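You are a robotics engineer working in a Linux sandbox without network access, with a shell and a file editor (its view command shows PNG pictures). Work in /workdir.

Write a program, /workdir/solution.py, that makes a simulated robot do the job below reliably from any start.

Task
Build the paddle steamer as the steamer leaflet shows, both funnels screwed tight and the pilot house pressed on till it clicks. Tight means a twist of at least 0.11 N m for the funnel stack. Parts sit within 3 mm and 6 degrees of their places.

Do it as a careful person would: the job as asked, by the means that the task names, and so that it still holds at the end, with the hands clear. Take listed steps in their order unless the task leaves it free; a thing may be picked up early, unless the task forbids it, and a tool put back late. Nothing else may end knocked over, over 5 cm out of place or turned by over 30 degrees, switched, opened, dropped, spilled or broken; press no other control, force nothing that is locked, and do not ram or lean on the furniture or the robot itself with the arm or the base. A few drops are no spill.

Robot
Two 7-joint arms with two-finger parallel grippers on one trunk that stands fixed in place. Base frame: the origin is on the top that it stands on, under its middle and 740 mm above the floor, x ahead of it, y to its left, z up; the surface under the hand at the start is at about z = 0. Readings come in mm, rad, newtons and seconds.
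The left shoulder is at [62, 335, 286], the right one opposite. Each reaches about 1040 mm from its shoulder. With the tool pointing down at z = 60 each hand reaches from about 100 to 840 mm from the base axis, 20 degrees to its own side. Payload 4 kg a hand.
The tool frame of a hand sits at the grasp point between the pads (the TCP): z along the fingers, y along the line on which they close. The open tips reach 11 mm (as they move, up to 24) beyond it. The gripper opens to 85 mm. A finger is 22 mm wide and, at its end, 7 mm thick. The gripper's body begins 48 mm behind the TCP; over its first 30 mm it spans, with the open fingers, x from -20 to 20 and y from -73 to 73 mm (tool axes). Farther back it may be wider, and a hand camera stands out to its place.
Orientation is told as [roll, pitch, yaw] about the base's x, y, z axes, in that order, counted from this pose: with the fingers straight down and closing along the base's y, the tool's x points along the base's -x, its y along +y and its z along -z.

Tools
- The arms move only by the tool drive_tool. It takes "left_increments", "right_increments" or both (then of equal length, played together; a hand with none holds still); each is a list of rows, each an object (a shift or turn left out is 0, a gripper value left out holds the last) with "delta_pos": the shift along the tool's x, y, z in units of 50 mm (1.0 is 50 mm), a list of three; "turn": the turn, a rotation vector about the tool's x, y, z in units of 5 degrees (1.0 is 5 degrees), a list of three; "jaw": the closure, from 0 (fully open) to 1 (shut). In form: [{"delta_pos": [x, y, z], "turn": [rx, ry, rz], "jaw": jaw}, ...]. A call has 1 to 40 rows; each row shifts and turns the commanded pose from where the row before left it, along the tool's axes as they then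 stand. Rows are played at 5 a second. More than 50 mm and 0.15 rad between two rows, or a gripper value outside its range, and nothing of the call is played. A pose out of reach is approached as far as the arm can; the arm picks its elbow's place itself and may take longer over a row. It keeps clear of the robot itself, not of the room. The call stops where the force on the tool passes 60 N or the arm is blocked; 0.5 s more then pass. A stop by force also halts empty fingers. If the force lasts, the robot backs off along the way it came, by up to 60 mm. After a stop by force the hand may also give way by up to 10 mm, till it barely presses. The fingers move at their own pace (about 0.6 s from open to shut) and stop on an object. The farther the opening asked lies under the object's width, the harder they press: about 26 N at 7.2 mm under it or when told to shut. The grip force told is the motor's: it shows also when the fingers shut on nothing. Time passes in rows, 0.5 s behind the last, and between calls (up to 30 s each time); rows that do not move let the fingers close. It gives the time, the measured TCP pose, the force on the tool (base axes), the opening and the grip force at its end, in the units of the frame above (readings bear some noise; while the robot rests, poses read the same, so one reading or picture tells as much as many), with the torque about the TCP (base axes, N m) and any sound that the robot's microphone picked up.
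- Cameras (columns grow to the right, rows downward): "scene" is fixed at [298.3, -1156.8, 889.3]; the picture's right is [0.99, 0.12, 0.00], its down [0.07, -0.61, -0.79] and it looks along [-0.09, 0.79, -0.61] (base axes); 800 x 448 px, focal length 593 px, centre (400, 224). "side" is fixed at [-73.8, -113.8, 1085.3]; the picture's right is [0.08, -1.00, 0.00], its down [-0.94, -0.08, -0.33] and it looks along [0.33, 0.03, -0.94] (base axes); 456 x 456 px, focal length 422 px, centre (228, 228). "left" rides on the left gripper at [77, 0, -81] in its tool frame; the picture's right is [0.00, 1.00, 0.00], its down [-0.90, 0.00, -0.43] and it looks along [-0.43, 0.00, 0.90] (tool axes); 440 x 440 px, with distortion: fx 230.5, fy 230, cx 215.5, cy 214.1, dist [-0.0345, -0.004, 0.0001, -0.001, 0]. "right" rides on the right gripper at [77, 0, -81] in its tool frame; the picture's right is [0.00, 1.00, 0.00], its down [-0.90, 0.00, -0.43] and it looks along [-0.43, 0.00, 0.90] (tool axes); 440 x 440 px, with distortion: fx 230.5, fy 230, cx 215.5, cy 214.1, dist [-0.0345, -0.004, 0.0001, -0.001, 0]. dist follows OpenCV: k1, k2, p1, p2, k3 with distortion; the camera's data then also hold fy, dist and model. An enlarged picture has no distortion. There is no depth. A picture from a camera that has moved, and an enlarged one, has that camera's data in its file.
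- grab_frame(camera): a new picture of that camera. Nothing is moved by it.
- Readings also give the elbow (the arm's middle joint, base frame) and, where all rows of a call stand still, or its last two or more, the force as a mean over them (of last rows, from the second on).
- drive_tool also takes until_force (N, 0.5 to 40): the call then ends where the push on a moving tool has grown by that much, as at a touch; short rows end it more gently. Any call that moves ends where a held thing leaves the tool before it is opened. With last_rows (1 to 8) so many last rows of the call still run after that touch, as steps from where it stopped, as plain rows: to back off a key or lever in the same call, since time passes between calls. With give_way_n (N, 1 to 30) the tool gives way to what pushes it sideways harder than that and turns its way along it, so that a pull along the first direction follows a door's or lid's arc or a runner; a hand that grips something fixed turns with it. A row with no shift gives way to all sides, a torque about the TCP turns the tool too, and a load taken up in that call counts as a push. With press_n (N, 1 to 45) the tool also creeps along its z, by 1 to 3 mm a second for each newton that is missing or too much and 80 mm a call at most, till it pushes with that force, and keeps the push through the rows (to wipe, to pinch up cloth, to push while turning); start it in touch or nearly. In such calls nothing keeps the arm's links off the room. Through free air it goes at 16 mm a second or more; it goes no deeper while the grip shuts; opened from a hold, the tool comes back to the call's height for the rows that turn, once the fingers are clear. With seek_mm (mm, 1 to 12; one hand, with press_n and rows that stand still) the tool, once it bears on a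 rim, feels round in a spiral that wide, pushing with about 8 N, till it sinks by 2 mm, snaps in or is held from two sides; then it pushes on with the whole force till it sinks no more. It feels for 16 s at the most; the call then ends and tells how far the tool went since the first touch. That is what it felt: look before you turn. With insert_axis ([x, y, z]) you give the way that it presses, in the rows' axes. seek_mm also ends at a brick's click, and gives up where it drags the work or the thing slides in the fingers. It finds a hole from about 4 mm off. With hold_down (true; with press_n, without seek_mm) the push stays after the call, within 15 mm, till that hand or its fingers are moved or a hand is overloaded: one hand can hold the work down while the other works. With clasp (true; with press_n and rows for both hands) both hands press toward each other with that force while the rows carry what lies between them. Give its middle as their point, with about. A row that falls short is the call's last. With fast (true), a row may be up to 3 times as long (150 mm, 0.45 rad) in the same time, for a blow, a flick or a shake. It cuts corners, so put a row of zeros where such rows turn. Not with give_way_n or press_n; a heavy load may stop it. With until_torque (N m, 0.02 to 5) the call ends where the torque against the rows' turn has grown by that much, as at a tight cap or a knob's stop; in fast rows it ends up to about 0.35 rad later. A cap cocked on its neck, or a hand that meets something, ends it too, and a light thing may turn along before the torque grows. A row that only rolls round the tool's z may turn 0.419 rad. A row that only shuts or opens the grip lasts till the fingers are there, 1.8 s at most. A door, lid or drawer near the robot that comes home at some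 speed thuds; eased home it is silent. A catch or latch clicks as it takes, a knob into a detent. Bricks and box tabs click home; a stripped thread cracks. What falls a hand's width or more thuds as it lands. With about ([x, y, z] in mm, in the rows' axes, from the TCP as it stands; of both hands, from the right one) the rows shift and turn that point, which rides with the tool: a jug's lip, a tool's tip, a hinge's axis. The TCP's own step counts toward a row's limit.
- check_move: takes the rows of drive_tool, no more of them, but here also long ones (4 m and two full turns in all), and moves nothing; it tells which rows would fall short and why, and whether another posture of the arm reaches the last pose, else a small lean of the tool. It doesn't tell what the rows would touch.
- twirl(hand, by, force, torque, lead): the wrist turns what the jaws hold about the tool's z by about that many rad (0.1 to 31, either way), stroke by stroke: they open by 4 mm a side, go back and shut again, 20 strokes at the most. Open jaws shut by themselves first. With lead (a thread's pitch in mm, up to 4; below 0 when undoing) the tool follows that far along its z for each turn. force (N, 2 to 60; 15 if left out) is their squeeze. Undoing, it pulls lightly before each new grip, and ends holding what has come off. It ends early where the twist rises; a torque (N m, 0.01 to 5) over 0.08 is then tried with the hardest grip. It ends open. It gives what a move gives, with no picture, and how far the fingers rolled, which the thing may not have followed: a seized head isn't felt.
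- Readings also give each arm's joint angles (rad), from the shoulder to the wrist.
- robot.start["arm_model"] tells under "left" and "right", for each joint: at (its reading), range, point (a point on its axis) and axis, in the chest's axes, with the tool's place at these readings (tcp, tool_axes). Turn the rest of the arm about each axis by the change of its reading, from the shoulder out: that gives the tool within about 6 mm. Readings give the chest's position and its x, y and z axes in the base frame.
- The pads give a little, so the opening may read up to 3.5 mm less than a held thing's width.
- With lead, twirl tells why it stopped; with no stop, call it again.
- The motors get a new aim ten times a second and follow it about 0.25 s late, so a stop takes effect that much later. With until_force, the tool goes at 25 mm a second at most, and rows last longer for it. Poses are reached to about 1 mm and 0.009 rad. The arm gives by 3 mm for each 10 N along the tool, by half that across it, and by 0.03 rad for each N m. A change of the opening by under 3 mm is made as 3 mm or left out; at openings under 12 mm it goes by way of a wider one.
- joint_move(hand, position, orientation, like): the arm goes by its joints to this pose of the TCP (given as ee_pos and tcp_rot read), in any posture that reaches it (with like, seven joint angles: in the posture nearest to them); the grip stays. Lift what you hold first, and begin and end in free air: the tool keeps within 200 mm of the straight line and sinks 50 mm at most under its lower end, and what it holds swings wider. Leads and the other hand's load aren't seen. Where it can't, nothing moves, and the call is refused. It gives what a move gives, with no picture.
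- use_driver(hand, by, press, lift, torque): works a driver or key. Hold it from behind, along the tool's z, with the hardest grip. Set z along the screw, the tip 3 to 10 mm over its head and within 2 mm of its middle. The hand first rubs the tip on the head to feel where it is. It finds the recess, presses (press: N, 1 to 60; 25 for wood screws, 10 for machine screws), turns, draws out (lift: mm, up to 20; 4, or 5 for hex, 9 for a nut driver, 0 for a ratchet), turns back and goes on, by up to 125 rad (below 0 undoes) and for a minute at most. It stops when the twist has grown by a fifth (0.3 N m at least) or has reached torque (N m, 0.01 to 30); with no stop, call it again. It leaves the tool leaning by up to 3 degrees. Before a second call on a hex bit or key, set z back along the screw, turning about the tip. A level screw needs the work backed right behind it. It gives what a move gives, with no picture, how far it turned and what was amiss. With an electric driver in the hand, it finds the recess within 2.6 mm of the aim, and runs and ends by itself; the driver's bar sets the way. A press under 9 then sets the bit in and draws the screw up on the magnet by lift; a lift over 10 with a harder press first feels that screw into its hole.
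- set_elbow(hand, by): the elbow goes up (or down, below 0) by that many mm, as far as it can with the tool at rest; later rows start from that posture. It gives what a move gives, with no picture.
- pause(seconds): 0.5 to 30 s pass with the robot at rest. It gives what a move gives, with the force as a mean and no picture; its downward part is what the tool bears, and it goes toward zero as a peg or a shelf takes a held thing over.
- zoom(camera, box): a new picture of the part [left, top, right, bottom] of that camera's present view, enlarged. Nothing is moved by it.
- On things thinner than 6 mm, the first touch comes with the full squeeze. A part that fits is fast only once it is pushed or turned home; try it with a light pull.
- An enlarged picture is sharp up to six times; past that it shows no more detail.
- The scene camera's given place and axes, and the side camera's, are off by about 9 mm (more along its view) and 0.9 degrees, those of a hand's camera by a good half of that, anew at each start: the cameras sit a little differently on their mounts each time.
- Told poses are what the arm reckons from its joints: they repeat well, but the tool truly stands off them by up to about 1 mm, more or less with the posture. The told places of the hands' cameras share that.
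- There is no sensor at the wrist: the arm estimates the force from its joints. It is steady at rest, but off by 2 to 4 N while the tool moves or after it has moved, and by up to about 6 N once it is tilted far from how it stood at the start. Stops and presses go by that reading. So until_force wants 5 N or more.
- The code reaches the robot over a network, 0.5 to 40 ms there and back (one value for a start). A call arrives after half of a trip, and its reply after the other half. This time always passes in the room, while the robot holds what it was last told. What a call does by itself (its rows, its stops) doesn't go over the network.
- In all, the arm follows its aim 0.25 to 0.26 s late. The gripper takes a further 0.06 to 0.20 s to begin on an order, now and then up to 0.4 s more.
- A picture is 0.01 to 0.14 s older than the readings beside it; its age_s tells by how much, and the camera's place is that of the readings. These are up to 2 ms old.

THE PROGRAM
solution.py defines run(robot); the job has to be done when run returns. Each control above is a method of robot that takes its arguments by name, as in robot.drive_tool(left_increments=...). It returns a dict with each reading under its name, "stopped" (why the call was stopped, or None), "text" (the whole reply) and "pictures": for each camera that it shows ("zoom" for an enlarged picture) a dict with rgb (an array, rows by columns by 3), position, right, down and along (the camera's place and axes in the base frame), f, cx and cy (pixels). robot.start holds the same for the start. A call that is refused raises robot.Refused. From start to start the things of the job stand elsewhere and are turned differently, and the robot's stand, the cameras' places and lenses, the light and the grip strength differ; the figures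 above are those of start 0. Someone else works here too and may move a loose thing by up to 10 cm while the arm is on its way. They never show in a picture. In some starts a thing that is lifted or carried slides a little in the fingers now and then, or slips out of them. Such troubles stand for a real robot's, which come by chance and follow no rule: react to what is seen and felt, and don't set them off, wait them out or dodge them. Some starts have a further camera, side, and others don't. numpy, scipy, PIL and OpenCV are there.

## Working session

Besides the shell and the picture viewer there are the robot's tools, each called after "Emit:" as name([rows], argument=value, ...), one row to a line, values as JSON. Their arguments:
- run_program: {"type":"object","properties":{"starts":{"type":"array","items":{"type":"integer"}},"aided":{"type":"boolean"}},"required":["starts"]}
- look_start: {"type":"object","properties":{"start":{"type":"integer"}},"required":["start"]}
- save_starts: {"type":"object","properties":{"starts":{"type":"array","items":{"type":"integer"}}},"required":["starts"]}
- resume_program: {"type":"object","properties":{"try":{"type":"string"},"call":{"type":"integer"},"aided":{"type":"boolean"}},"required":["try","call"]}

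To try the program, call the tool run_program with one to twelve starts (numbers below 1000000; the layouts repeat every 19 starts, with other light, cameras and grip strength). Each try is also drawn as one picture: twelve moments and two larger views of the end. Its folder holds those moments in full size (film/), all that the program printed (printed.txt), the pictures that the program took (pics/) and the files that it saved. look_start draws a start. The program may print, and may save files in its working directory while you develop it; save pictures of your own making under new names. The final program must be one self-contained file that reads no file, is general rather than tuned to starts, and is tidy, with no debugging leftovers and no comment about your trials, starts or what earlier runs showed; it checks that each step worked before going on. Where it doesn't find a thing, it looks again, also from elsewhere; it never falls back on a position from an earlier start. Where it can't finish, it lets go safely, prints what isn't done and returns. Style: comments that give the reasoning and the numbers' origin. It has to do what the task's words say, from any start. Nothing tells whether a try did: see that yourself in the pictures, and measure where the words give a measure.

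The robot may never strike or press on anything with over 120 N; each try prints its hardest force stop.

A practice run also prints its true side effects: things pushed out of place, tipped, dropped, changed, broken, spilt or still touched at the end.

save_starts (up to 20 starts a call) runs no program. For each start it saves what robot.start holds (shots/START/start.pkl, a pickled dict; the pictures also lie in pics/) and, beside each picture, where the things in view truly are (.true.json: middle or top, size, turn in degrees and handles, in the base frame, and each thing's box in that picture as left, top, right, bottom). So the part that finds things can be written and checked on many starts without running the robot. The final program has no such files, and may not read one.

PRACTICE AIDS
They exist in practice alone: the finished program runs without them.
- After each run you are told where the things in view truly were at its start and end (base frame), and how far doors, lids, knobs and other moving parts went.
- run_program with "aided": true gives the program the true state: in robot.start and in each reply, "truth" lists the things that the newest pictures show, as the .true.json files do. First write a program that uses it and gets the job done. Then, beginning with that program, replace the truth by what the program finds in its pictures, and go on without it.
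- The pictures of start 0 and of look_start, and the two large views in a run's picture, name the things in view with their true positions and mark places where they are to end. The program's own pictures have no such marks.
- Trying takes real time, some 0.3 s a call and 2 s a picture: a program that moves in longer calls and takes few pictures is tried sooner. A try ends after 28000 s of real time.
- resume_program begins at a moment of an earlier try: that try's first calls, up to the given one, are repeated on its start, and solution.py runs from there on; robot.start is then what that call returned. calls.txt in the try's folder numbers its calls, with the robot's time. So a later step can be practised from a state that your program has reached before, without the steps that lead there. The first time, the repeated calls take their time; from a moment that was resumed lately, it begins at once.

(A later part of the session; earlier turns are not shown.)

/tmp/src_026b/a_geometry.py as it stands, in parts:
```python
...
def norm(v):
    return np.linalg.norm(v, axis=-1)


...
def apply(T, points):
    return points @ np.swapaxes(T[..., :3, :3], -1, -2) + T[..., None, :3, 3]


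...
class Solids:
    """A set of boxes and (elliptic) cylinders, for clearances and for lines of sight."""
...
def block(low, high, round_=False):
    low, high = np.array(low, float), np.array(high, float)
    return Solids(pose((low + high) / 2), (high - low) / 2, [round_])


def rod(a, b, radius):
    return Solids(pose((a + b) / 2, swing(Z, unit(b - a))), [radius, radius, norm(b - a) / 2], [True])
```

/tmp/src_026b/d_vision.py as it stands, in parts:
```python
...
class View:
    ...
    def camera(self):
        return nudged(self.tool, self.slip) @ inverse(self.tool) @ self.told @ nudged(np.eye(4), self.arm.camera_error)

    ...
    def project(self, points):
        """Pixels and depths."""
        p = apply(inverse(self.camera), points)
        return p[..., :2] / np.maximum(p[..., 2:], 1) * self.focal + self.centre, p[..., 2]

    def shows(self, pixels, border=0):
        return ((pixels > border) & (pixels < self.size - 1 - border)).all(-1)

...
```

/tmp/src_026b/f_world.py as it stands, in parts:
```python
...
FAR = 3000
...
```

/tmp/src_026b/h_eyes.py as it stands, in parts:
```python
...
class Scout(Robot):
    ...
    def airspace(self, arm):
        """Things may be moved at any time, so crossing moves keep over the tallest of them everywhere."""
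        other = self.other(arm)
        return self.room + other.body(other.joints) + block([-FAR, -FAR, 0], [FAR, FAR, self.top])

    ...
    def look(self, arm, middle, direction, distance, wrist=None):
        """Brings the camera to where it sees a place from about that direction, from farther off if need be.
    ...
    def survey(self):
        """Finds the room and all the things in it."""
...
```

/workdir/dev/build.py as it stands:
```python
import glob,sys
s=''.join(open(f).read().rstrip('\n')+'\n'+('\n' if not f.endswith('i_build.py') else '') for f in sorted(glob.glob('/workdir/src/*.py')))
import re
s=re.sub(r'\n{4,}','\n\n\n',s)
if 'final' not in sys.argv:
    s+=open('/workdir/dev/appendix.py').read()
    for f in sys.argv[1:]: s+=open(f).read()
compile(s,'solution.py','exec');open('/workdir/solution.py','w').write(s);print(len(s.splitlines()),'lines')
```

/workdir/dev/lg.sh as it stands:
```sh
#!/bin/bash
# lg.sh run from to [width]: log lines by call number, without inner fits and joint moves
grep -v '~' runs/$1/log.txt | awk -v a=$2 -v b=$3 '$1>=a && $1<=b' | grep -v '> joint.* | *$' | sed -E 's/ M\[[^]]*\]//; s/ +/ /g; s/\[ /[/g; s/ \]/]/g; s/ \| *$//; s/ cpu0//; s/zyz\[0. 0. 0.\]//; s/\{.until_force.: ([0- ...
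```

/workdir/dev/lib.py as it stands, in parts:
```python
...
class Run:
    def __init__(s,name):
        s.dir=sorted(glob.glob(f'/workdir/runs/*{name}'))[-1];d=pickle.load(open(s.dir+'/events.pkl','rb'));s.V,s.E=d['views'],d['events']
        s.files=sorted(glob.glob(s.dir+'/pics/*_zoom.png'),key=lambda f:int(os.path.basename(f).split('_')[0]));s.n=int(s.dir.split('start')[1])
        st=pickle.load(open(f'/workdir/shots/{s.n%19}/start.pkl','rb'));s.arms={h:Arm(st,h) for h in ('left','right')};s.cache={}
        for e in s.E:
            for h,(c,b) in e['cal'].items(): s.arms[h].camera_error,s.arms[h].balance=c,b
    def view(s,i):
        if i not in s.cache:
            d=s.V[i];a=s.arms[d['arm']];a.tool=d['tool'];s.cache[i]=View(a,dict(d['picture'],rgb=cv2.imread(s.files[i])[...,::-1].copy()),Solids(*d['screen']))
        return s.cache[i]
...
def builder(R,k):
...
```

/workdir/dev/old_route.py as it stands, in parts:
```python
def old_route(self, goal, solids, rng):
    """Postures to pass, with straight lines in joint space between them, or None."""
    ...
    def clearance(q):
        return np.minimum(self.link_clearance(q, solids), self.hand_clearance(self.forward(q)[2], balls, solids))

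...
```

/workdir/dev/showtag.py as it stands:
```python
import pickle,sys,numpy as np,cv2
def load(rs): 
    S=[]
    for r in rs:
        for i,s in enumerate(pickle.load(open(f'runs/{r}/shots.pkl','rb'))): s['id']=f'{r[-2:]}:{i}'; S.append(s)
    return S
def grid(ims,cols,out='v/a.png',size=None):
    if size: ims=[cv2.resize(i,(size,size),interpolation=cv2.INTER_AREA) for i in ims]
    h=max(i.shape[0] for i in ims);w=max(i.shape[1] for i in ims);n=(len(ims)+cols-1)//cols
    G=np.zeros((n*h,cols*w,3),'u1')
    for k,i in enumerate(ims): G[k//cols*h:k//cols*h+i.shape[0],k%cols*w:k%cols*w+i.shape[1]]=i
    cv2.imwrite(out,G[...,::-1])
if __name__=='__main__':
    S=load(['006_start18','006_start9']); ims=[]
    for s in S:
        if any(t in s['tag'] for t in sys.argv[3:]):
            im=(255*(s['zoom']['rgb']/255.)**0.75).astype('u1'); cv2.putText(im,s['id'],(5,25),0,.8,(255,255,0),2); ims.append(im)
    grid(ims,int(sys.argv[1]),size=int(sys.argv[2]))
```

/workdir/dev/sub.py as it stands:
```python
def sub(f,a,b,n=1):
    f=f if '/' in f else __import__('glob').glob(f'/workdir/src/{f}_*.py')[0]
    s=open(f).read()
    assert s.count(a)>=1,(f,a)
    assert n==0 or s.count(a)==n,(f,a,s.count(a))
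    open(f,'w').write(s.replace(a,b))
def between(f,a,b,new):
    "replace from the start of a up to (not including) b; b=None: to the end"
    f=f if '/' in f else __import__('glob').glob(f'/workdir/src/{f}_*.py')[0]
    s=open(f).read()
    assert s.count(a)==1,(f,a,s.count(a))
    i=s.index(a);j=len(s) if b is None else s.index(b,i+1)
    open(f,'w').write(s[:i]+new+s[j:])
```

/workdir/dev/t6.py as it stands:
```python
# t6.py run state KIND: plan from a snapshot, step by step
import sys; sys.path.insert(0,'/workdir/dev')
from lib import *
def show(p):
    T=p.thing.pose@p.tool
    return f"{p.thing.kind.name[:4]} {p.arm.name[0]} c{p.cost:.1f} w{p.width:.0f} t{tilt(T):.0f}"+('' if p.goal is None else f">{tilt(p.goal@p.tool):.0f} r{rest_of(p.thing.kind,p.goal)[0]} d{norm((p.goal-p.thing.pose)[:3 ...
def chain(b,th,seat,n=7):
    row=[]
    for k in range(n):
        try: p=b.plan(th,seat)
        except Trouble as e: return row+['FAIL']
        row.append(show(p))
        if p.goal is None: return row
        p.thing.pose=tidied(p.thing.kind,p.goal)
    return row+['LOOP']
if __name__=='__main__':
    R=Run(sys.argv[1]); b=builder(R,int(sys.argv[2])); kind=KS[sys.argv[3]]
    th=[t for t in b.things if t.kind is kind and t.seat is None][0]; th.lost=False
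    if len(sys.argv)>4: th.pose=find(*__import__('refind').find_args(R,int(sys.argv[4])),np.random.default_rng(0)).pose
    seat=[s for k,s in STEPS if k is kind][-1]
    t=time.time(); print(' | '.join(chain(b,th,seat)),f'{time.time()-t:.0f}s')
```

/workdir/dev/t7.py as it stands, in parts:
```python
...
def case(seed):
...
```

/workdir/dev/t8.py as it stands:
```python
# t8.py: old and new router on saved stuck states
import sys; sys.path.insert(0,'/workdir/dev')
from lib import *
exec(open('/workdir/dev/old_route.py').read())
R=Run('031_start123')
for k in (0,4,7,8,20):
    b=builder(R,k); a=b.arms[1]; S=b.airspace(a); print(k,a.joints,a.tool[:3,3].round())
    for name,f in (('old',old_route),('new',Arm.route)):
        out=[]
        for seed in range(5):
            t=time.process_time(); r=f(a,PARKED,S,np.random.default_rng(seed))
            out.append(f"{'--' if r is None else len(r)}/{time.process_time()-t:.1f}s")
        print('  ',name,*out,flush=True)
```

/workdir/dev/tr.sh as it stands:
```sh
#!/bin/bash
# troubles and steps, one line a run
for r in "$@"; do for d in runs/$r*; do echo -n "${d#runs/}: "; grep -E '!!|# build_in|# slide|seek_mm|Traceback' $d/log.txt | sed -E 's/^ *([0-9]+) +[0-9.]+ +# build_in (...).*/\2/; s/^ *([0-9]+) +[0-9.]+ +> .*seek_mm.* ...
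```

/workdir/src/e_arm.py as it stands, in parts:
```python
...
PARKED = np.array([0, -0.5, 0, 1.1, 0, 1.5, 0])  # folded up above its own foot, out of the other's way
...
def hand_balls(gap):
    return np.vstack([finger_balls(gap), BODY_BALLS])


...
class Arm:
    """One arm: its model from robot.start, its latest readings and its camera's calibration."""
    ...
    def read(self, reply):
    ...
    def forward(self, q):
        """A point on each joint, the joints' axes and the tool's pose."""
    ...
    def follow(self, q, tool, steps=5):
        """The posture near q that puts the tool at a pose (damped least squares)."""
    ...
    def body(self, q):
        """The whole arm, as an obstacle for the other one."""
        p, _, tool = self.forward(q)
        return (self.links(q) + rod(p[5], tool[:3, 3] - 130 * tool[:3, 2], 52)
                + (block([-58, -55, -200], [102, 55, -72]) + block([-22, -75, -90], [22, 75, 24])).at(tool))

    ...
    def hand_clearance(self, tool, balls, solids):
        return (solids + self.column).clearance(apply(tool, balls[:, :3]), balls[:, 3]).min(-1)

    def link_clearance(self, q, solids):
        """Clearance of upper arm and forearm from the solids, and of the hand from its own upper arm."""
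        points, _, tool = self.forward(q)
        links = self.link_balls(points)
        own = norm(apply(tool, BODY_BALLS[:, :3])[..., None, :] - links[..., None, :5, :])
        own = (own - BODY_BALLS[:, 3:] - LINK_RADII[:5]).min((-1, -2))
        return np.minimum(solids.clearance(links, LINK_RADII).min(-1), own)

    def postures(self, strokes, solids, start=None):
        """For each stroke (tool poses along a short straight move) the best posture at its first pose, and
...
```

```bash
cd /workdir && export OMP_NUM_THREADS=1 OPENBLAS_NUM_THREADS=1 && cat > dev/t9.py <<'E'
# t9.py seed count: routers compared on look poses all over the table
import sys; sys.path.insert(0,'/workdir/dev')
from lib import *
from t7 import case
exec(open('/workdir/dev/old_route.py').read())
import collections
C=collections.Counter(); ext={'old':[],'new':[]}; worst=0
for seed in range(int(sys.argv[1]),int(sys.argv[1])+int(sys.argv[2])):
    B,th,seat,n=case(seed); rng=np.random.default_rng(seed)
    for _ in range(6):
        place=np.array([rng.uniform(-60,200) if rng.random()<.6 else rng.uniform(200,560),rng.uniform(-560,700),10])
        if (B.room+B.arms[0].column+B.arms[1].column).clearance(place[None]+5*Z).min()<5: continue
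        a=B.arms[int(place[1]<0)]; a.gap=85.; got=[]
        def go(arm,tools,costs):
            S=B.airspace(arm); q,more=arm.postures(tools[:,None],S)
            costs=costs+more+np.where(arm.hand_clearance(tools,arm.balls,S)>12,0,np.inf)
            if np.isfinite(costs).any(): k=costs.argmin(); got.append(arm.follow(q[k],tools[k]))
        B.go=go; a.joints=PARKED.copy()
        for way in (Z+.4*X,Z-.4*a.side*Y): B.look(a,place,way,rng.choice([220,340]))
        if len(got)<2: continue
        for q0,q1 in ((PARKED,got[0]),(got[0],got[1]),(got[1],PARKED)):
            a.joints=q0.copy(); S=B.airspace(a); res=[]
            for name,f in (('old',old_route),('new',Arm.route)):
                t=time.process_time(); r=f(a,q1,S,np.random.default_rng(seed)); res.append(r is not None)
                if name=='new': worst=max(worst,time.process_time()-t)
                if r is not None:
                    assert np.allclose(r[-1],q1)
                    q=np.concatenate([np.linspace(u,v,150) for u,v in zip([q0,*r],r)]); P,_,T=a.forward(q)
                    cl=np.minimum(a.link_clearance(q,S),a.hand_clearance(T,a.balls,S)); p=T[:,:3,3]
                    ext[name].append([p[:,0].min(),np.abs(p[:,1]).max(),p[:,2].max(),P[:,3,0].min(),cl.min()-min(cl[0],cl[-1],25),len(r),np.abs(np.diff([q0,*r],axis=0)).max(1).sum()])
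            C[tuple(res)]+=1
        a.joints=PARKED.copy()
print('(old,new):',dict(C),'slowest',round(worst,1))
for k,e in ext.items(): e=np.array(e); print(k,'min',e.min(0),'max',e.max(0),'mean',e.mean(0))
E
(timeout 560 python3 dev/t9.py 0 60 > /tmp/a.txt 2>&1 &  timeout 560 python3 dev/t9.py 100 60 > /tmp/b.txt 2>&1; wait); cat /tmp/a.txt /tmp/b.txt
```

```text
(old,new): {(True, True): 818, (False, False): 3, (False, True): 16} slowest 0.7
old min [-252.73   22.89  148.78 -257.52   -0.19    1.      0.  ] max [502.39 681.09 803.67 249.36  15.     3.     8.32] mean [186.14 370.85 596.67 -77.6    5.2    1.25   1.7 ]
new min [-690.05   22.89  148.78 -288.72   -0.66    1.      0.  ] max [502.39 681.09 953.99 249.36  15.     5.     8.32] mean [179.11 371.44 600.03 -79.63   5.12   1.31   1.73]
(old,new): {(True, True): 865, (False, True): 34, (False, False): 7} slowest 0.8
old min [-290.86   31.36  134.08 -176.35   -0.67    1.      0.  ] max [506.2  685.98 803.73 227.64  15.     3.     5.85] mean [188.46 378.95 597.82 -79.4    5.06   1.26   1.63]
new min [-443.53   31.36  134.08 -285.69   -0.67    1.      0.  ] max [ 506.2   685.98 1070.42  227.64   15.      5.      5.6 ] mean [174.35 382.29 599.09 -82.09   4.92   1.35   1.7 ]
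```

```bash
cd /workdir && export OMP_NUM_THREADS=1 OPENBLAS_NUM_THREADS=1 && python3 - <<'E'
import sys; sys.path.insert(0,'dev')
from sub import sub
sub('h','''        """Things may be moved at any time, so crossing moves keep over the tallest of them everywhere."""
        other = self.other(arm)
        return self.room + other.body(other.joints) + block([-FAR, -FAR, 0], [FAR, FAR, self.top])
''','''        """Things may be moved at any time, so crossing moves keep over the tallest of them everywhere.
        They also keep out of the space well behind the trunk, which the cameras don't survey."""
        other = self.other(arm)
        return (self.room + other.body(other.joints) + block([-FAR, -FAR, 0], [FAR, FAR, self.top])
                + block([-FAR, -FAR, 0], [-450, FAR, FAR]))
''')
sub('f','rod(80 * Z, np.array([-200, 0, 800.0]), 38))','rod(80 * Z, np.array([-300, 0, 1160.0]), 38))')
E
python3 dev/t8.py; (timeout 500 python3 dev/t9.py 0 60 > /tmp/a.txt 2>&1 &  timeout 500 python3 dev/t9.py 100 60 > /tmp/b.txt 2>&1; wait); cat /tmp/a.txt /tmp/b.txt
```

```text
0 [-1.7  -0.39  2.06  2.45 -0.06  0.93  2.74] [ -77. -326.  159.]
   old --/0.1s --/0.2s --/0.1s --/0.1s --/0.1s
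   new 2/0.1s 2/0.1s 2/0.1s 2/0.1s 2/0.1s
4 [ 0.23 -0.37 -2.11  2.35 -0.49  1.18 -2.45] [ -97. -343.  157.]
   old --/0.4s --/0.3s --/0.4s --/0.3s --/0.3s
   new 3/0.2s 4/0.2s 3/0.1s 4/0.2s 3/0.4s
7 [ 1.28  0.37 -1.27  2.25 -0.05  1.19  2.69] [ -77. -299.  212.]
   old --/0.4s --/0.3s --/0.3s --/0.3s --/0.4s
   new 3/0.6s 4/0.3s 4/0.2s 2/0.1s 2/0.2s
8 [ 1.44  0.61 -1.59  2.21  0.17  1.22  2.61] [ -98. -318.  218.]
   old --/0.5s --/0.5s --/0.5s --/0.4s --/0.5s
   new 3/0.3s 3/0.4s 4/0.3s 2/0.2s 2/0.2s
20 [ 1.44  0.61 -1.59  2.2   0.17  1.22  2.61] [ -98. -317.  219.]
   old --/0.6s --/0.5s --/0.5s --/0.4s --/0.5s
   new 3/0.3s 3/0.3s 4/0.3s 2/0.2s 2/0.2s
(old,new): {(True, True): 818, (False, False): 5, (False, True): 14} slowest 0.7
old min [-252.73   22.89  148.78 -257.52   -0.19    1.      0.  ] max [502.39 681.09 803.67 249.36  15.     3.     8.32] mean [186.14 370.85 596.67 -77.6    5.2    1.25   1.7 ]
new min [-283.63   22.89  148.78 -288.72   -0.66    1.      0.  ] max [502.39 681.09 911.74 249.36  15.     5.     8.32] mean [180.3  371.35 598.67 -79.26   5.13   1.3    1.72]
(old,new): {(True, True): 865, (False, True): 32, (False, False): 9} slowest 0.8
old min [-290.86   31.36  134.08 -176.35   -0.67    1.      0.  ] max [506.2  685.98 803.73 227.64  15.     3.     5.85] mean [188.46 378.95 597.82 -79.4    5.06   1.26   1.63]
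new min [-290.86   31.36  134.08 -277.78   -0.67    1.      0.  ] max [506.2  685.98 854.38 227.64  15.     5.     5.6 ] mean [176.32 382.42 597.74 -81.7    4.92   1.35   1.69]
```

```bash
cd /workdir && python3 - <<'E'
import sys; sys.path.insert(0,'dev')
from sub import sub
sub('i','turn < (6 if thing.fast else 4.5)','turn < (6 if thing.fast else 4)')
E
for d in runs/02[1-7]*; do [ -f $d/log.txt ] && awk -v d=${d#runs/} '/# offset/{k=$5; sub(/@.*/,"",k)} /= offset/&&$5<2.5&&$6<2.5&&$7<5&&$8>3&&k!="FLAGSTAFF"{print d,k,$5,$6,$7,$8}' $d/log.txt; done | sort -u | head -30; python3 dev/build.py dev/resume.py
```

```text
2391 lines
```

Emit:
resume_program(try="026_start123", call=74)

```text
start 123: the program ran to its end; ended at 3562 s after 1022 calls; force stops 0; side effects: none; picture: runs/032_start123/film.png
truly, at the start (base frame, mm): steamer hull middle [324.0, 146.0, 54.0], turned -148.0 degrees; saloon block middle [177.0, 514.0, 24.0], turned 17.0 degrees; promenade deck middle [313.0, 466.0, 21.0], turned -82.0 degrees; berth block middle [186.0, -127.0, 22.0], turned 2.0 degrees; steamer roof middle [308.0, -125.0, 26.0], turned 104.0 degrees; paddle wheel middle [397.0, 540.0, 33.0], turned 143.0 degrees; toy barrel middle [200.0, 422.0, 24.0], turned -40.0 degrees; toy barrel middle [371.0, 357.0, 24.0], turned 48.0 degrees; toy flagstaff middle [254.0, 6.0, 5.0], turned 168.0 degrees; funnel stack middle [267.0, -352.0, 12.0], turned 49.0 degrees; funnel stack middle [385.0, -156.0, 21.0], turned 179.0 degrees; pilot house middle [410.0, -331.0, 14.0], turned -8.0 degrees; tower leaflet middle [604.0, -75.0, 133.0], turned -90.0 degrees; fittings board middle [325.0, -165.0, 9.0], turned -90.0 degrees; steamer leaflet middle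 [604.0, 385.0, 133.0], turned -90.0 degrees; deck board middle [317.0, 469.0, 9.0], turned -82.0 degrees
truly, at the end (base frame, mm): steamer hull middle [324.0, 146.0, 54.0], turned -148.0 degrees; saloon block middle [177.0, 514.0, 24.0], turned 17.0 degrees; promenade deck middle [313.0, 466.0, 21.0], turned -82.0 degrees; berth block middle [186.0, -127.0, 22.0], turned 2.0 degrees; steamer roof middle [308.0, -125.0, 26.0], turned 104.0 degrees; paddle wheel middle [397.0, 540.0, 33.0], turned 143.0 degrees; toy barrel middle [-49.0, -427.0, 11.0], turned -81.0 degrees; toy barrel middle [241.0, 77.0, 33.0], turned 38.0 degrees; toy flagstaff middle [254.0, 6.0, 5.0], turned 168.0 degrees; funnel stack middle [267.0, -352.0, 12.0], turned 49.0 degrees; funnel stack middle [385.0, -156.0, 21.0], turned 179.0 degrees; pilot house middle [410.0, -331.0, 14.0], turned -8.0 degrees
truly, parts that move: mitre lock knob turns from 0 (shut) to 120 (open) degrees: -0 at the start, -0 to -0 on the way, -0 at the end; mitre gauge head turns from 0 (shut) to 60 (open) degrees: -0 at the start, -0 to -0 on the way, -0 at the end
Stopped: the barrel could not be built in. Not built in: barrel, paddle wheel, saloon block, promenade deck, berth block, roof, funnel, funnel, flagstaff, pilot house.
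```

```bash
cd /workdir && cp dev/final_026.py solution.py && d=$(ls -d runs/0* | tail -1) && echo $d && W=2500 bash dev/tr.sh ${d#runs/}; grep -v '~' $d/log.txt | tail -6 | cut -c1-160
```

```text
runs/032_start123
032_start123: BAR BAR [152 reach: barrel gone s0 ] [241 SLIDE] [244 reach: barrel gone s1 ] [284 plan: noroom s2 ] [330 SLIDE] [335 reach: right met s3 ] [335 SLIDE] [344 reach: right met s4 ] [344 plan: noroom s5 ] [389 SLIDE] [394 reach: right met s6 ] [394 plan: noroom s7 ] [441 plan: noroom s8 ] [488 plan: noroom s9 ] [534 plan: noroom s10 ] [539 plan: noroom s11 ] [543 SLIDE] [548 reach: right met s12 ] [548 SLIDE] [555 reach: barrel gone s13 ] [596 plan: noroom s14 ] [643 SLIDE] [649 reach: right met s15 ] [649 plan: noroom s16 ] [692 SLIDE] [698 reach: right met s17 ] [698 SLIDE] [703 reach: left arm can't get there s18 ] [747 SLIDE] [751 reach: left arm can't get there s19 ] [795 SLIDE] [800 reach: left arm can't get there s20 ] [846 SLIDE] [852 reach: right met s21 ] [852 plan: noroom s22 ] [901 plan: noroom s23 ] [948 SLIDE] [952 reach: left arm can't get there s24 ] [995 plan: noroom s25 ] [1000 plan: noroom s26 ] [1004 SLIDE] [1009 reach: right met s27 ] [1009 SLIDE] [1017 reach: right met s28 ] [1017 plan: noroom s29 ] 1017 3548.2  !! build_in Hopeless the barrel could not be built in s30  

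1017 3548.2 # clear_away
1018 3554.1  > drive r 1  [ -97.7 -403.7  160.7] tilt50 gap0.0/24 F[-1.9 -0.4 -1. ] M[-0.18 -0.11  0.42] err[ 0.4  -0.2  -0.32]  | 
1019 3557.8  > joint r 0  [ -56.2 -207.1  399.9] tilt46 gap0.0/24 F[-2.6 -1.3 -1.8] M[ 0.13 -0.21  0.23]   | 
1020 3561.0  > joint r 0  [ 247.8 -211.3  695.1] tilt52 gap0.0/24 F[-2.3 -1.  -2.7] M[ 0.12 -0.31  0.21]   | 
1021 3562.3  > joint r 0  [ 302.9 -328.7  758.8] tilt60 gap0.0/24 F[-2.5 -1.3 -2.8] M[-0.03 -0.36  0.37]   | 
1021 3562.3 keys ['stopped in row 14 (left hand)', 't', 'stopped in row 10 (right hand)', 'pictures', 'chest axes', 'stopped in row 11 (right hand)', 'stopped',
```

```bash
cd /workdir && for r in "330 345" "389 394" "543 548" "1004 1017"; do bash dev/lg.sh 032_start123 $r 190 | grep -E '> drive|!!|= plan'; done; python3 - <<'E'
import sys; sys.path.insert(0,'/workdir/dev')
from lib import *
R=Run('032_start123')
for k in (3,4,6,12,15,17,21,27,28):
    b=builder(R,k); a=b.arms[1]; B=hand_balls(a.gap); P=apply(a.tool,B[:,:3])
    r=b.room.clearance(P,B[:,3]); c=a.column.clearance(P,B[:,3])
    print(k,a.tool[:3,3].round(),'z',a.tool[:3,2].round(2),'room',r.min().round(1),P[r.argmin()].round(),'col',c.min().round(1),P[c.argmin()].round(),'links',a.link_clearance(a.joints,b.room).round(), 'q',a.joints)
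print(np.c_[b.room.poses[:,:3,3],b.room.halves].round())
E
```

```text
 330 1037.7 = plan plan BARREL right cost 48.4 w0 tip[0.6 15.8 46.9] tilt68 [17.4 -426. 11.5] zyz[-170.9 90. 180.] cpu6
 334 1060.8 > drive r 25 u12 [-110.9 -402.6 145.6] tilt51 gap0.0/24 F[-0.5 -1. 3.7] err[-0.27 0.81 86.19] STOP stopped in row 10 (right hand): the force on the tool changed by as much as was
 335 1062.1 > drive r 19 u20 [-110. -403.4 146.3] tilt51 gap0.0/24 F[0.1 0.3 4.5] err[0.63 0.01 86.89] STOP stopped in row 4 (right hand): the force on the tool changed by as much as was ask
 335 1062.1 !! reach Trouble the right hand met something on its way down s3 
 335 1062.1 = plan plan BARREL right cost 45.7 w0 tip[4.5 -11.7 -47.] tilt128 [-3.3 -426.1 11.5] zyz[9.1 90. 180.] cpu6
 336 1068.4 > drive r 1 [-110.4 -404.2 160.8] tilt51 gap0.0/24 F[-0.5 -1.2 1.4] err[-0.4 -0.8 -0.61]
 337 1069.7 > drive r 1 [-110.6 -404. 161.] tilt51 gap85.0/0 F[-0.8 -1.4 0.9] err[-0.6 -0.6 -0.41]
 338 1070.5 > drive r 1 [-109.7 -404.2 177.2] tilt51 gap85.0/0 F[-0.9 -1.3 2.2] err[0.3 -0.8 -0.98]
 343 1082.7 > drive r 22 u12 [-114.7 -406.5 150.7] tilt61 gap0.0/24 F[-2. -0.1 1.3] err[0.94 3.23 93.14] STOP stopped in row 4 (right hand): the force on the tool changed by as much as was a
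 344 1084.1 > drive r 20 u20 [-116.7 -409.4 150.3] tilt62 gap0.0/24 F[-2. -0.4 2.5] err[-1.06 0.33 92.74] STOP stopped in row 4 (right hand): the force on the tool changed by as much as was 
 344 1084.1 !! reach Trouble the right hand met something on its way down s4 
 344 1084.1 !! plan Trouble there is no room to take hold of the barrel s5 
 345 1090.8 > drive r 1 [-115.6 -410.2 159.5] tilt62 gap0.0/24 F[-1.1 -0.7 1.6] err[1.1 -0.8 -0.13]
 389 1240.8 = plan plan BARREL right cost 46.6 w0 tip[-1.1 9.9 40.5] tilt68 [-9.9 -426. 11.4] zyz[-170.8 90. 180.] cpu6
 393 1260.8 > drive r 27 u12 [-103.2 -407.9 148.6] tilt52 gap0.0/22 F[-1.4 -0.7 4.2] err[-0.03 -0.51 93.36] STOP stopped in row 10 (right hand): the force on the tool changed by as much as w
 394 1262.1 > drive r 20 u20 [-103.5 -406.3 148.7] tilt52 gap0.0/22 F[-0.3 -0.5 4.5] err[-0.33 1.09 93.46] STOP stopped in row 4 (right hand): the force on the tool changed by as much as was
 394 1262.1 !! reach Trouble the right hand met something on its way down s6 
 394 1262.1 !! plan Trouble there is no room to take hold of the barrel s7 
 543 1813.1 = plan plan BARREL right cost 44.5 w0 tip[1.3 -9.5 -32.] tilt127 [-18.4 -426.5 11.1] zyz[8.9 90. 180.] cpu6
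 547 1832.5 > drive r 27 u12 [-100.9 -411.1 149.3] tilt57 gap0.0/23 F[-0.9 -1. 2.3] err[-0.4 -0.49 92.52] STOP stopped in row 11 (right hand): the force on the tool changed by as much as was
 548 1833.9 > drive r 20 u20 [-100.9 -410.7 149.3] tilt57 gap0.0/23 F[-0.3 -1.4 2.5] err[-0.4 -0.09 92.52] STOP stopped in row 4 (right hand): the force on the tool changed by as much as was
 548 1833.9 !! reach Trouble the right hand met something on its way down s12 
 548 1833.9 = plan plan BARREL right cost 49.3 w0 tip[-0.7 18.7 65.2] tilt68 [35.1 -426.4 11.3] zyz[-170.8 90. 180.] cpu7
1004 3512.9 = plan plan BARREL right cost 47.7 w0 tip[-3.1 11.6 38.9] tilt63 [-11.5 -426.4 11.2] zyz[-170.7 90. 180.] cpu5
1008 3530.4 > drive r 27 u12 [-104.2 -408.7 149.2] tilt49 gap0.0/22 F[-1.9 -0.3 0.5] err[-0.48 0.02 93.42] STOP stopped in row 10 (right hand): the force on the tool changed by as much as wa
1009 3531.8 > drive r 20 u20 [-104.1 -408.3 149.2] tilt49 gap0.0/21 F[-2.8 -0.6 1.1] err[-0.38 0.42 93.42] STOP stopped in row 4 (right hand): the force on the tool changed by as much as was
1009 3531.8 !! reach Trouble the right hand met something on its way down s27 
1009 3531.8 = plan plan BARREL right cost 47.5 w0 tip[0. 13.9 34.3] tilt67 [4.4 -426.5 11.5] zyz[-170.8 90. 180.] cpu5
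1010 3537.8 > drive r 1 [-104.1 -408.1 157.3] tilt49 gap0.0/22 F[-2.7 -0.2 -1.2] err[0. 0.2 -0.54]
1011 3539.2 > drive r 1 [-103.9 -408.2 157.] tilt49 gap85.0/0 F[-1.6 -0.2 -1.1] err[0.2 0.1 -0.84]
1012 3540.1 > drive r 2 [-103.7 -408.4 181.4] tilt49 gap85.0/0 F[-1. -0.3 -0.8] err[0.4 -0.1 0.11]
1016 3546.9 > drive r 22 u12 [-98.7 -403.6 146.7] tilt50 gap0.0/24 F[-2. -1.1 -0.3] err[-0.37 0.07 87.78] STOP stopped in row 7 (right hand): the force on the tool changed by as much as was 
1017 3548.2 > drive r 19 u20 [-98.1 -403.5 146.9] tilt50 gap0.0/24 F[-1.7 0. 0.8] err[0.23 0.17 87.98] STOP stopped in row 4 (right hand): the force on the tool changed by as much as was ask
1017 3548.2 !! reach Trouble the right hand met something on its way down s28 
1017 3548.2 !! plan Trouble there is no room to take hold of the barrel s29 
1017 3548.2 !! build_in Hopeless the barrel could not be built in s30 
3 [-110. -403.  146.] z [ 0.48 -0.61 -0.63] room 8.2 [-108. -427.  133.] col 40.0 [-102. -427.  137.] links 40.0 q [ 0.13 -0.71 -2.38  2.19 -0.59  1.45 -0.64]
4 [-117. -409.  150.] z [ 0.72 -0.52 -0.46] room 2.4 [-113. -433.  146.] col 40.0 [ -92. -416.  145.] links 40.0 q [ 0.14 -0.85 -2.56  1.99 -0.49  1.62  1.17]
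6 [-104. -406.  149.] z [ 0.47 -0.62 -0.62] room 3.8 [ -99. -431.  139.] col 40.0 [-101. -428.  134.] links 40.0 q [ 0.13 -0.7  -2.36  2.22 -0.59  1.45 -1.34]
12 [-101. -411.  149.] z [ 0.69 -0.48 -0.54] room 1.4 [ -90. -434.  139.] col 40.0 [ -92. -430.  134.] links 40.0 q [ 0.23 -0.8  -2.46  2.07 -0.5   1.55 -1.58]
15 [-106. -409.  151.] z [ 0.58 -0.62 -0.52] room 3.1 [-102. -432.  138.] col 40.0 [ -83. -420.  144.] links 40.0 q [ 0.07 -0.77 -2.5   2.13 -0.55  1.52  1.17]
17 [-100. -404.  150.] z [ 0.65 -0.52 -0.55] room 7.5 [ -98. -427.  144.] col 40.0 [ -76. -412.  142.] links 40.0 q [ 0.16 -0.76 -2.5   2.1  -0.49  1.51  1.22]
21 [-103. -405.  147.] z [ 0.42 -0.71 -0.57] room 3.8 [ -98. -431.  142.] col 40.0 [-102. -429.  137.] links 40.0 q [ 0.01 -0.75 -2.38  2.24 -0.62  1.48 -0.99]
27 [-104. -408.  149.] z [ 0.54 -0.53 -0.65] room 3.0 [ -95. -432.  139.] col 40.0 [ -99. -429.  134.] links 40.0 q [ 0.24 -0.69 -2.35  2.17 -0.56  1.46 -1.3 ]
28 [ -98. -404.  147.] z [ 0.48 -0.6  -0.64] room 7.8 [ -87. -427.  141.] col 40.0 [ -92. -426.  136.] links 40.0 q [ 0.15 -0.69 -2.35  2.23 -0.58  1.43 -0.78]
[[    0.     0.    42.    47.    47.    42.]
 [  -20.     0.    96.    96.    31.    18.]
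 [ -150.     0.   620.    38.    38.   560.]
 [    0.     0. -1500.  3000.  3000.  1500.]
 [    0.  1870.  1500.  3000.  1130.  1500.]
 [ 1849.     0.  1500.  1151.  3000.  1500.]
 [    0. -1718.   100.  3000.  1282.   100.]
 [-1440. -1732.   125.  1560.  1268.   125.]
 [  665.   -74.    88.   100.   235.   150.]
 [  665.   388.    88.   100.   235.   150.]]
```

View /workdir/runs/032_start123/film.png

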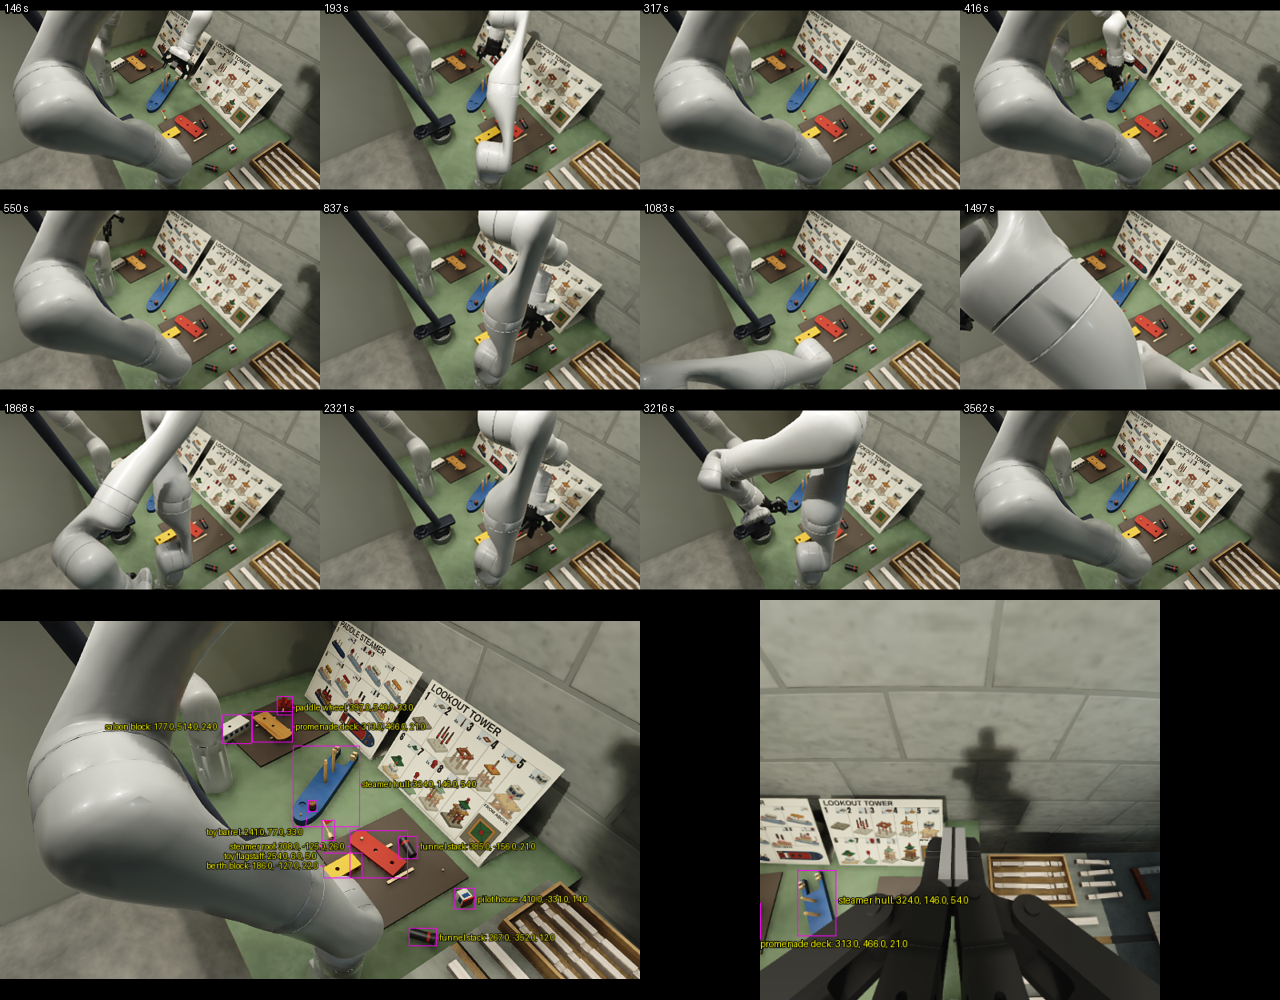

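```bash
cd /workdir && export OMP_NUM_THREADS=1 && grep -h "met something" runs/0[12]*/log.txt | grep -c . ; for d in runs/0[12]*; do [ -f $d/log.txt ] && grep -B1 "met something" $d/log.txt | grep '> drive' | sed -E "s/^ *([0-9]+).*\} (\[[^]]*\]) (tilt[0-9]+).*/${d#runs/} \1 \2 \3/"; done; python3 - <<'E'
import sys; sys.path.insert(0,'/workdir/dev')
from lib import *
R=Run('032_start123')
out=[]
c=[(i,d['tool'][:3,3]) for i,d in enumerate(R.V) if d['arm']=='right']
def pick(p): return min(c,key=lambda e:norm(e[1]-p))[0]
for i in (pick([330,-370,370])+0,pick([330,-370,370])+1,pick([4,-453,287]),pick([-77,-325,150]),pick([187,-402,237]),pick([-124,-352,150])):
    v=R.view(i); im=(255*(v.rgb/255.)**.75).astype('u1').copy()
    for y,z,col in ((-436,0,(0,255,255)),(-436,130,(255,0,255)),(-426,130,(255,255,0)),(-416,130,(255,0,0))):
        P=np.c_[np.arange(-200,600,10.),np.full(80,y),np.full(80,z)]
        u,d=v.project(P)
        for p in u[v.shows(u)&(d>20)]: cv2.circle(im,tuple(int(x*16) for x in p),20,col,-1,cv2.LINE_AA,4)
    cv2.putText(im,f'{i} cam{v.camera[:3,3].round()}',(4,16),0,.5,(255,255,0),1); out.append(cv2.resize(im,(440,440)))
cv2.imwrite('/tmp/edge.png',np.vstack([np.hstack(out[:3]),np.hstack(out[3:])])[...,::-1])
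E
```

```text
29
018_start0 389 [ 173.2 -558.4   93.7] tilt37
018_start0 403 [ 176.3 -550.9   66. ] tilt15
018_start0 407 [ 175.9 -550.7   63.1] tilt15
018_start0 413 [ 176.1 -551.2   63.5] tilt15
018_start0 417 [ 176.7 -550.7   61.7] tilt15
018_start0 421 [ 176.5 -551.6   71.9] tilt15
018_start0 425 [ 176.6 -550.7   62.9] tilt15
018_start0 429 [ 176.5 -550.7   65.4] tilt15
018_start2 367 [ 317.4 -357.1   71.5] tilt0
018_start2 456 [ 317.9 -358.6   74.4] tilt1
018_start9 324 [ 271.7 -357.8   64.9] tilt12
018_start9 330 [ 272.2 -356.7   57.4] tilt12
018_start9 337 [ 273.  -356.5   52.8] tilt12
018_start9 344 [ 272.3 -356.2   48.2] tilt12
018_start9 351 [ 272.7 -356.1   46.1] tilt12
018_start9 358 [ 272.4 -356.5   57.5] tilt12
018_start9 365 [ 272.1 -355.3   36.4] tilt11
018_start9 372 [ 273.  -356.5   50.6] tilt12
018_start9 379 [ 272.  -356.4   58.9] tilt12
018_start9 384 [ 272.4 -357.2   65.1] tilt13
018_start9 390 [ 273.2 -356.5   51. ] tilt12
021_start66 113 [234.1  96.3  54. ] tilt37
022_start85 400 [ 272.8 -356.1   53.6] tilt12
022_start85 408 [ 272.  -355.9   58.5] tilt12
022_start85 416 [ 272.6 -354.7   43.8] tilt12
022_start85 424 [ 272.4 -355.1   42.1] tilt12
022_start85 432 [ 273.  -355.4   48.3] tilt12
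022_start85 440 [ 272.8 -354.8   46.8] tilt12
022_start86 486 [ 293.6 -415.2   34.6] tilt5
```

View /tmp/edge.png

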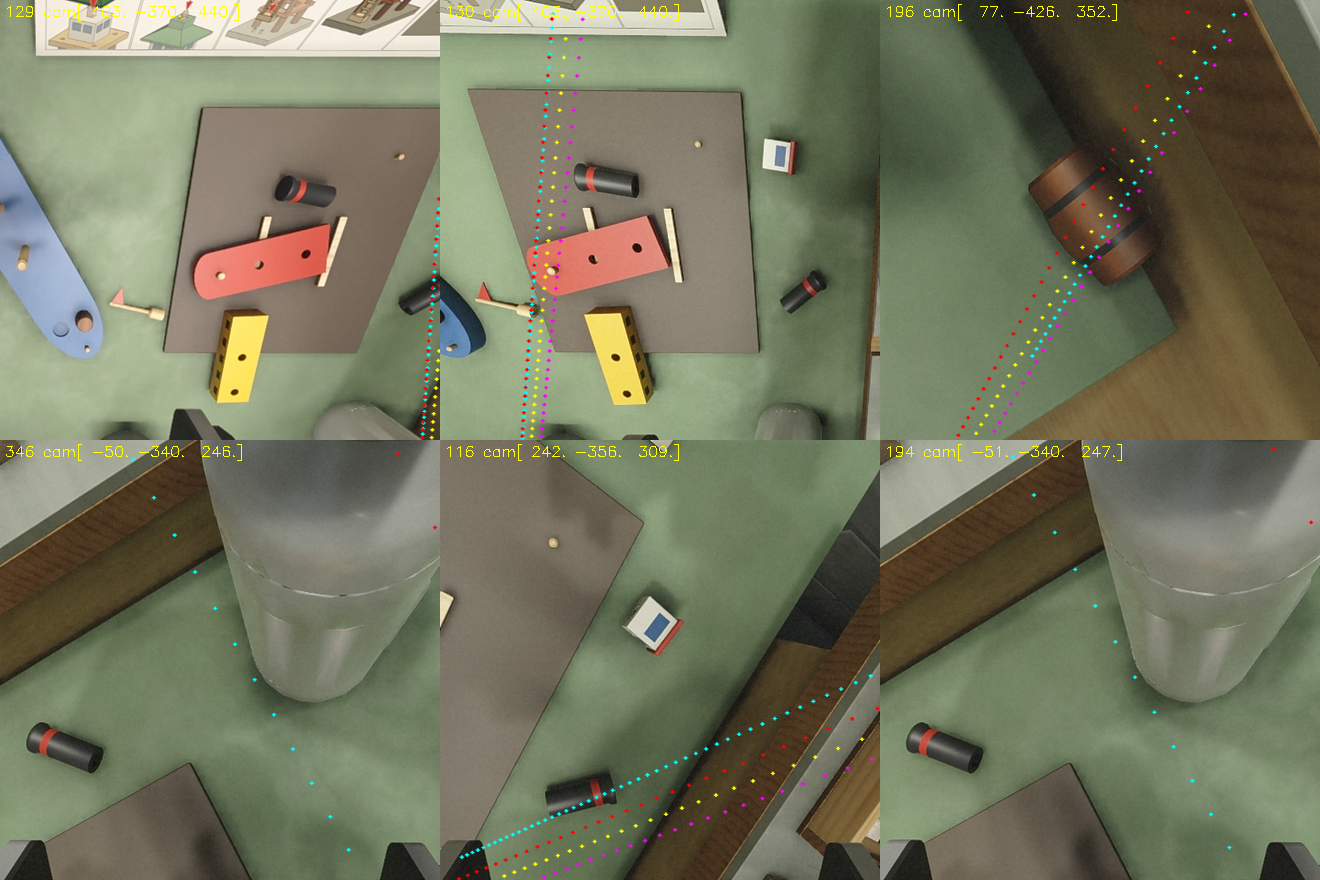

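```bash
cd /workdir && export OMP_NUM_THREADS=1 && python3 - <<'E'
import sys; sys.path.insert(0,'/workdir/dev')
from lib import *
R=Run('032_start123'); print(len(R.files),len(R.V)); R.files=R.files[-len(R.V):]
out=[]
c=[(i,d['tool'][:3,3]) for i,d in enumerate(R.V) if d['arm']=='right']
def pick(p): return min(c,key=lambda e:norm(e[1]-p))[0]
for i in (pick([330,-370,370])+1,pick([-110,-403,160]),pick([4,-453,287]),pick([-77,-325,150]),pick([187,-402,237]),pick([213,-300,228])):
    v=R.view(i); im=(255*(v.rgb/255.)**.75).astype('u1').copy()
    for y,z,col in ((-436,0,(0,255,255)),(-436,130,(255,0,255)),(-426,130,(255,255,0)),(-416,130,(255,0,0))):
        P=np.c_[np.arange(-200,600,10.),np.full(80,y),np.full(80,z)]
        u,d=v.project(P)
        for p in u[v.shows(u)&(d>20)]: cv2.circle(im,tuple(int(x*16) for x in p),20,col,-1,cv2.LINE_AA,4)
    cv2.putText(im,f'{i} cam{v.camera[:3,3].round()}',(4,16),0,.5,(255,255,0),1); out.append(cv2.resize(im,(440,440)))
cv2.imwrite('/tmp/edge.png',np.vstack([np.hstack(out[:3]),np.hstack(out[3:])])[...,::-1])
E
```

```text
410 409
```

View /tmp/edge.png

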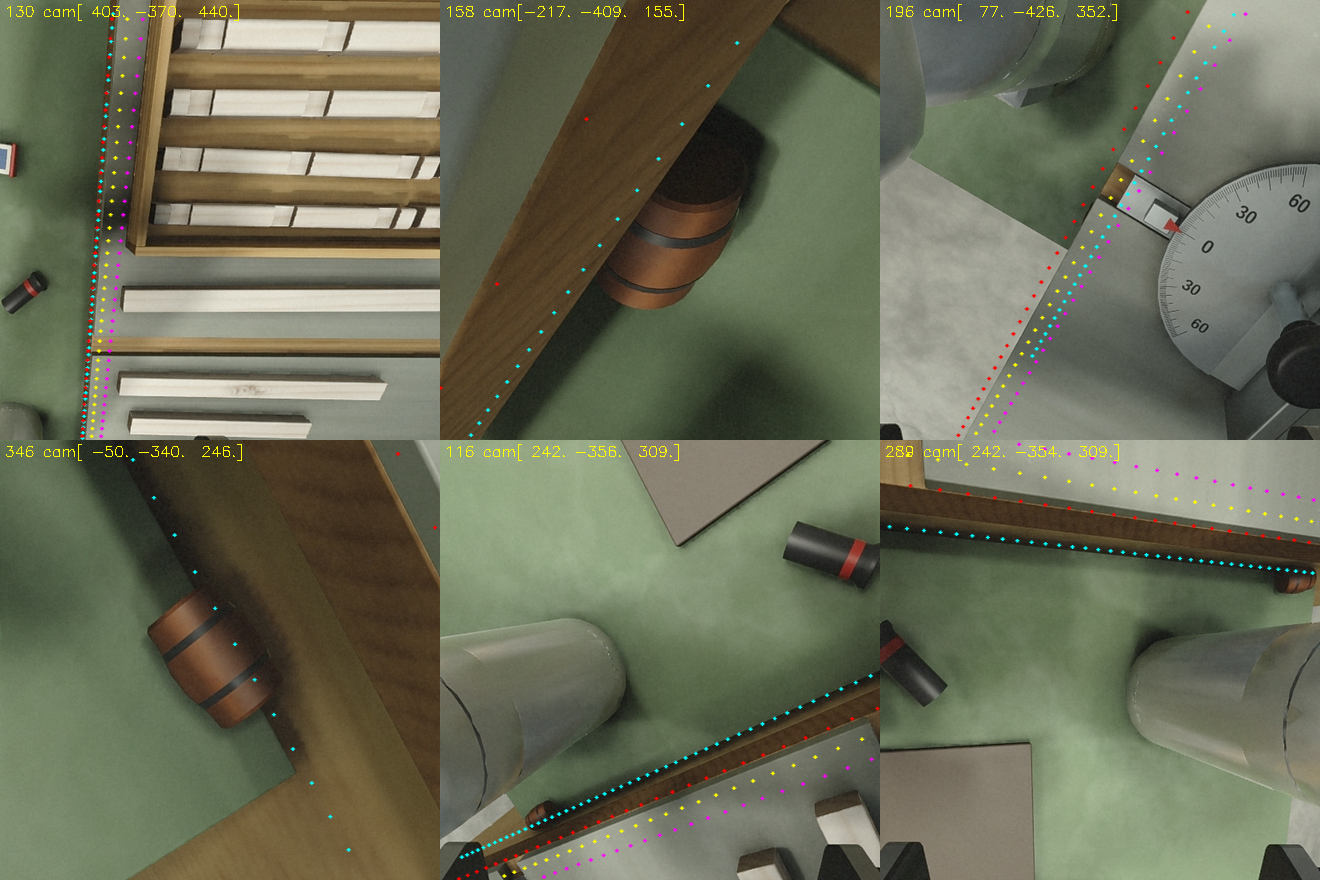

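```bash
cd /workdir && export OMP_NUM_THREADS=1 && python3 - <<'E'
import sys; sys.path.insert(0,'/workdir/dev')
from lib import *
seen={};out=[]
for d in sorted(glob.glob('runs/02[1-5]*'),reverse=True):
    n=int(d.split('start')[1])%19
    if n in seen or not os.path.exists(d+'/events.pkl'): continue
    R=Run(d[5:]); e=next(e for e in R.E if e.get('find')=='SALOON'); S=Solids(*e['room'])
    k=next(k for k in range(len(S.halves)) if abs(S.halves[k,2]-100)<1 and S.halves[k,0]>2000); right=S.poses[k,1,3]+S.halves[k,1]; seen[n]=round(float(right))
    v=R.view(7); xs,ys=np.arange(180,420,1.),np.arange(right+50,right-30,-.5)
    P=np.stack(np.meshgrid(xs,ys,[130.],indexing='ij'),-1)[:,:,0]; u,_=v.project(P)
    im=cv2.remap((255*(v.rgb/255.)**.7).astype('u1'),u.astype('f4'),None,1).copy()
    for off,col in ((0,(255,0,255)),(10,(255,255,0)),(20,(255,0,0))): im[::6,int((50-off)*2)]=col
    cv2.putText(im,f'L{n} {right:.0f}',(4,16),0,.5,(0,255,255),1); out.append(im)
print(seen)
while len(out)%7: out.append(out[0]*0)
cv2.imwrite('/tmp/edge.png',np.vstack([np.hstack(out[i:i+7]) for i in range(0,len(out),7)])[...,::-1])
E
```

```text
{8: -587, 7: -487, 6: -537, 5: -539, 4: -487, 3: -637, 2: -435, 1: -537, 0: -637, 18: -437, 17: -637, 16: -437, 15: -437, 14: -637, 13: -487, 12: -639, 11: -637, 10: -537, 9: -433}
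```

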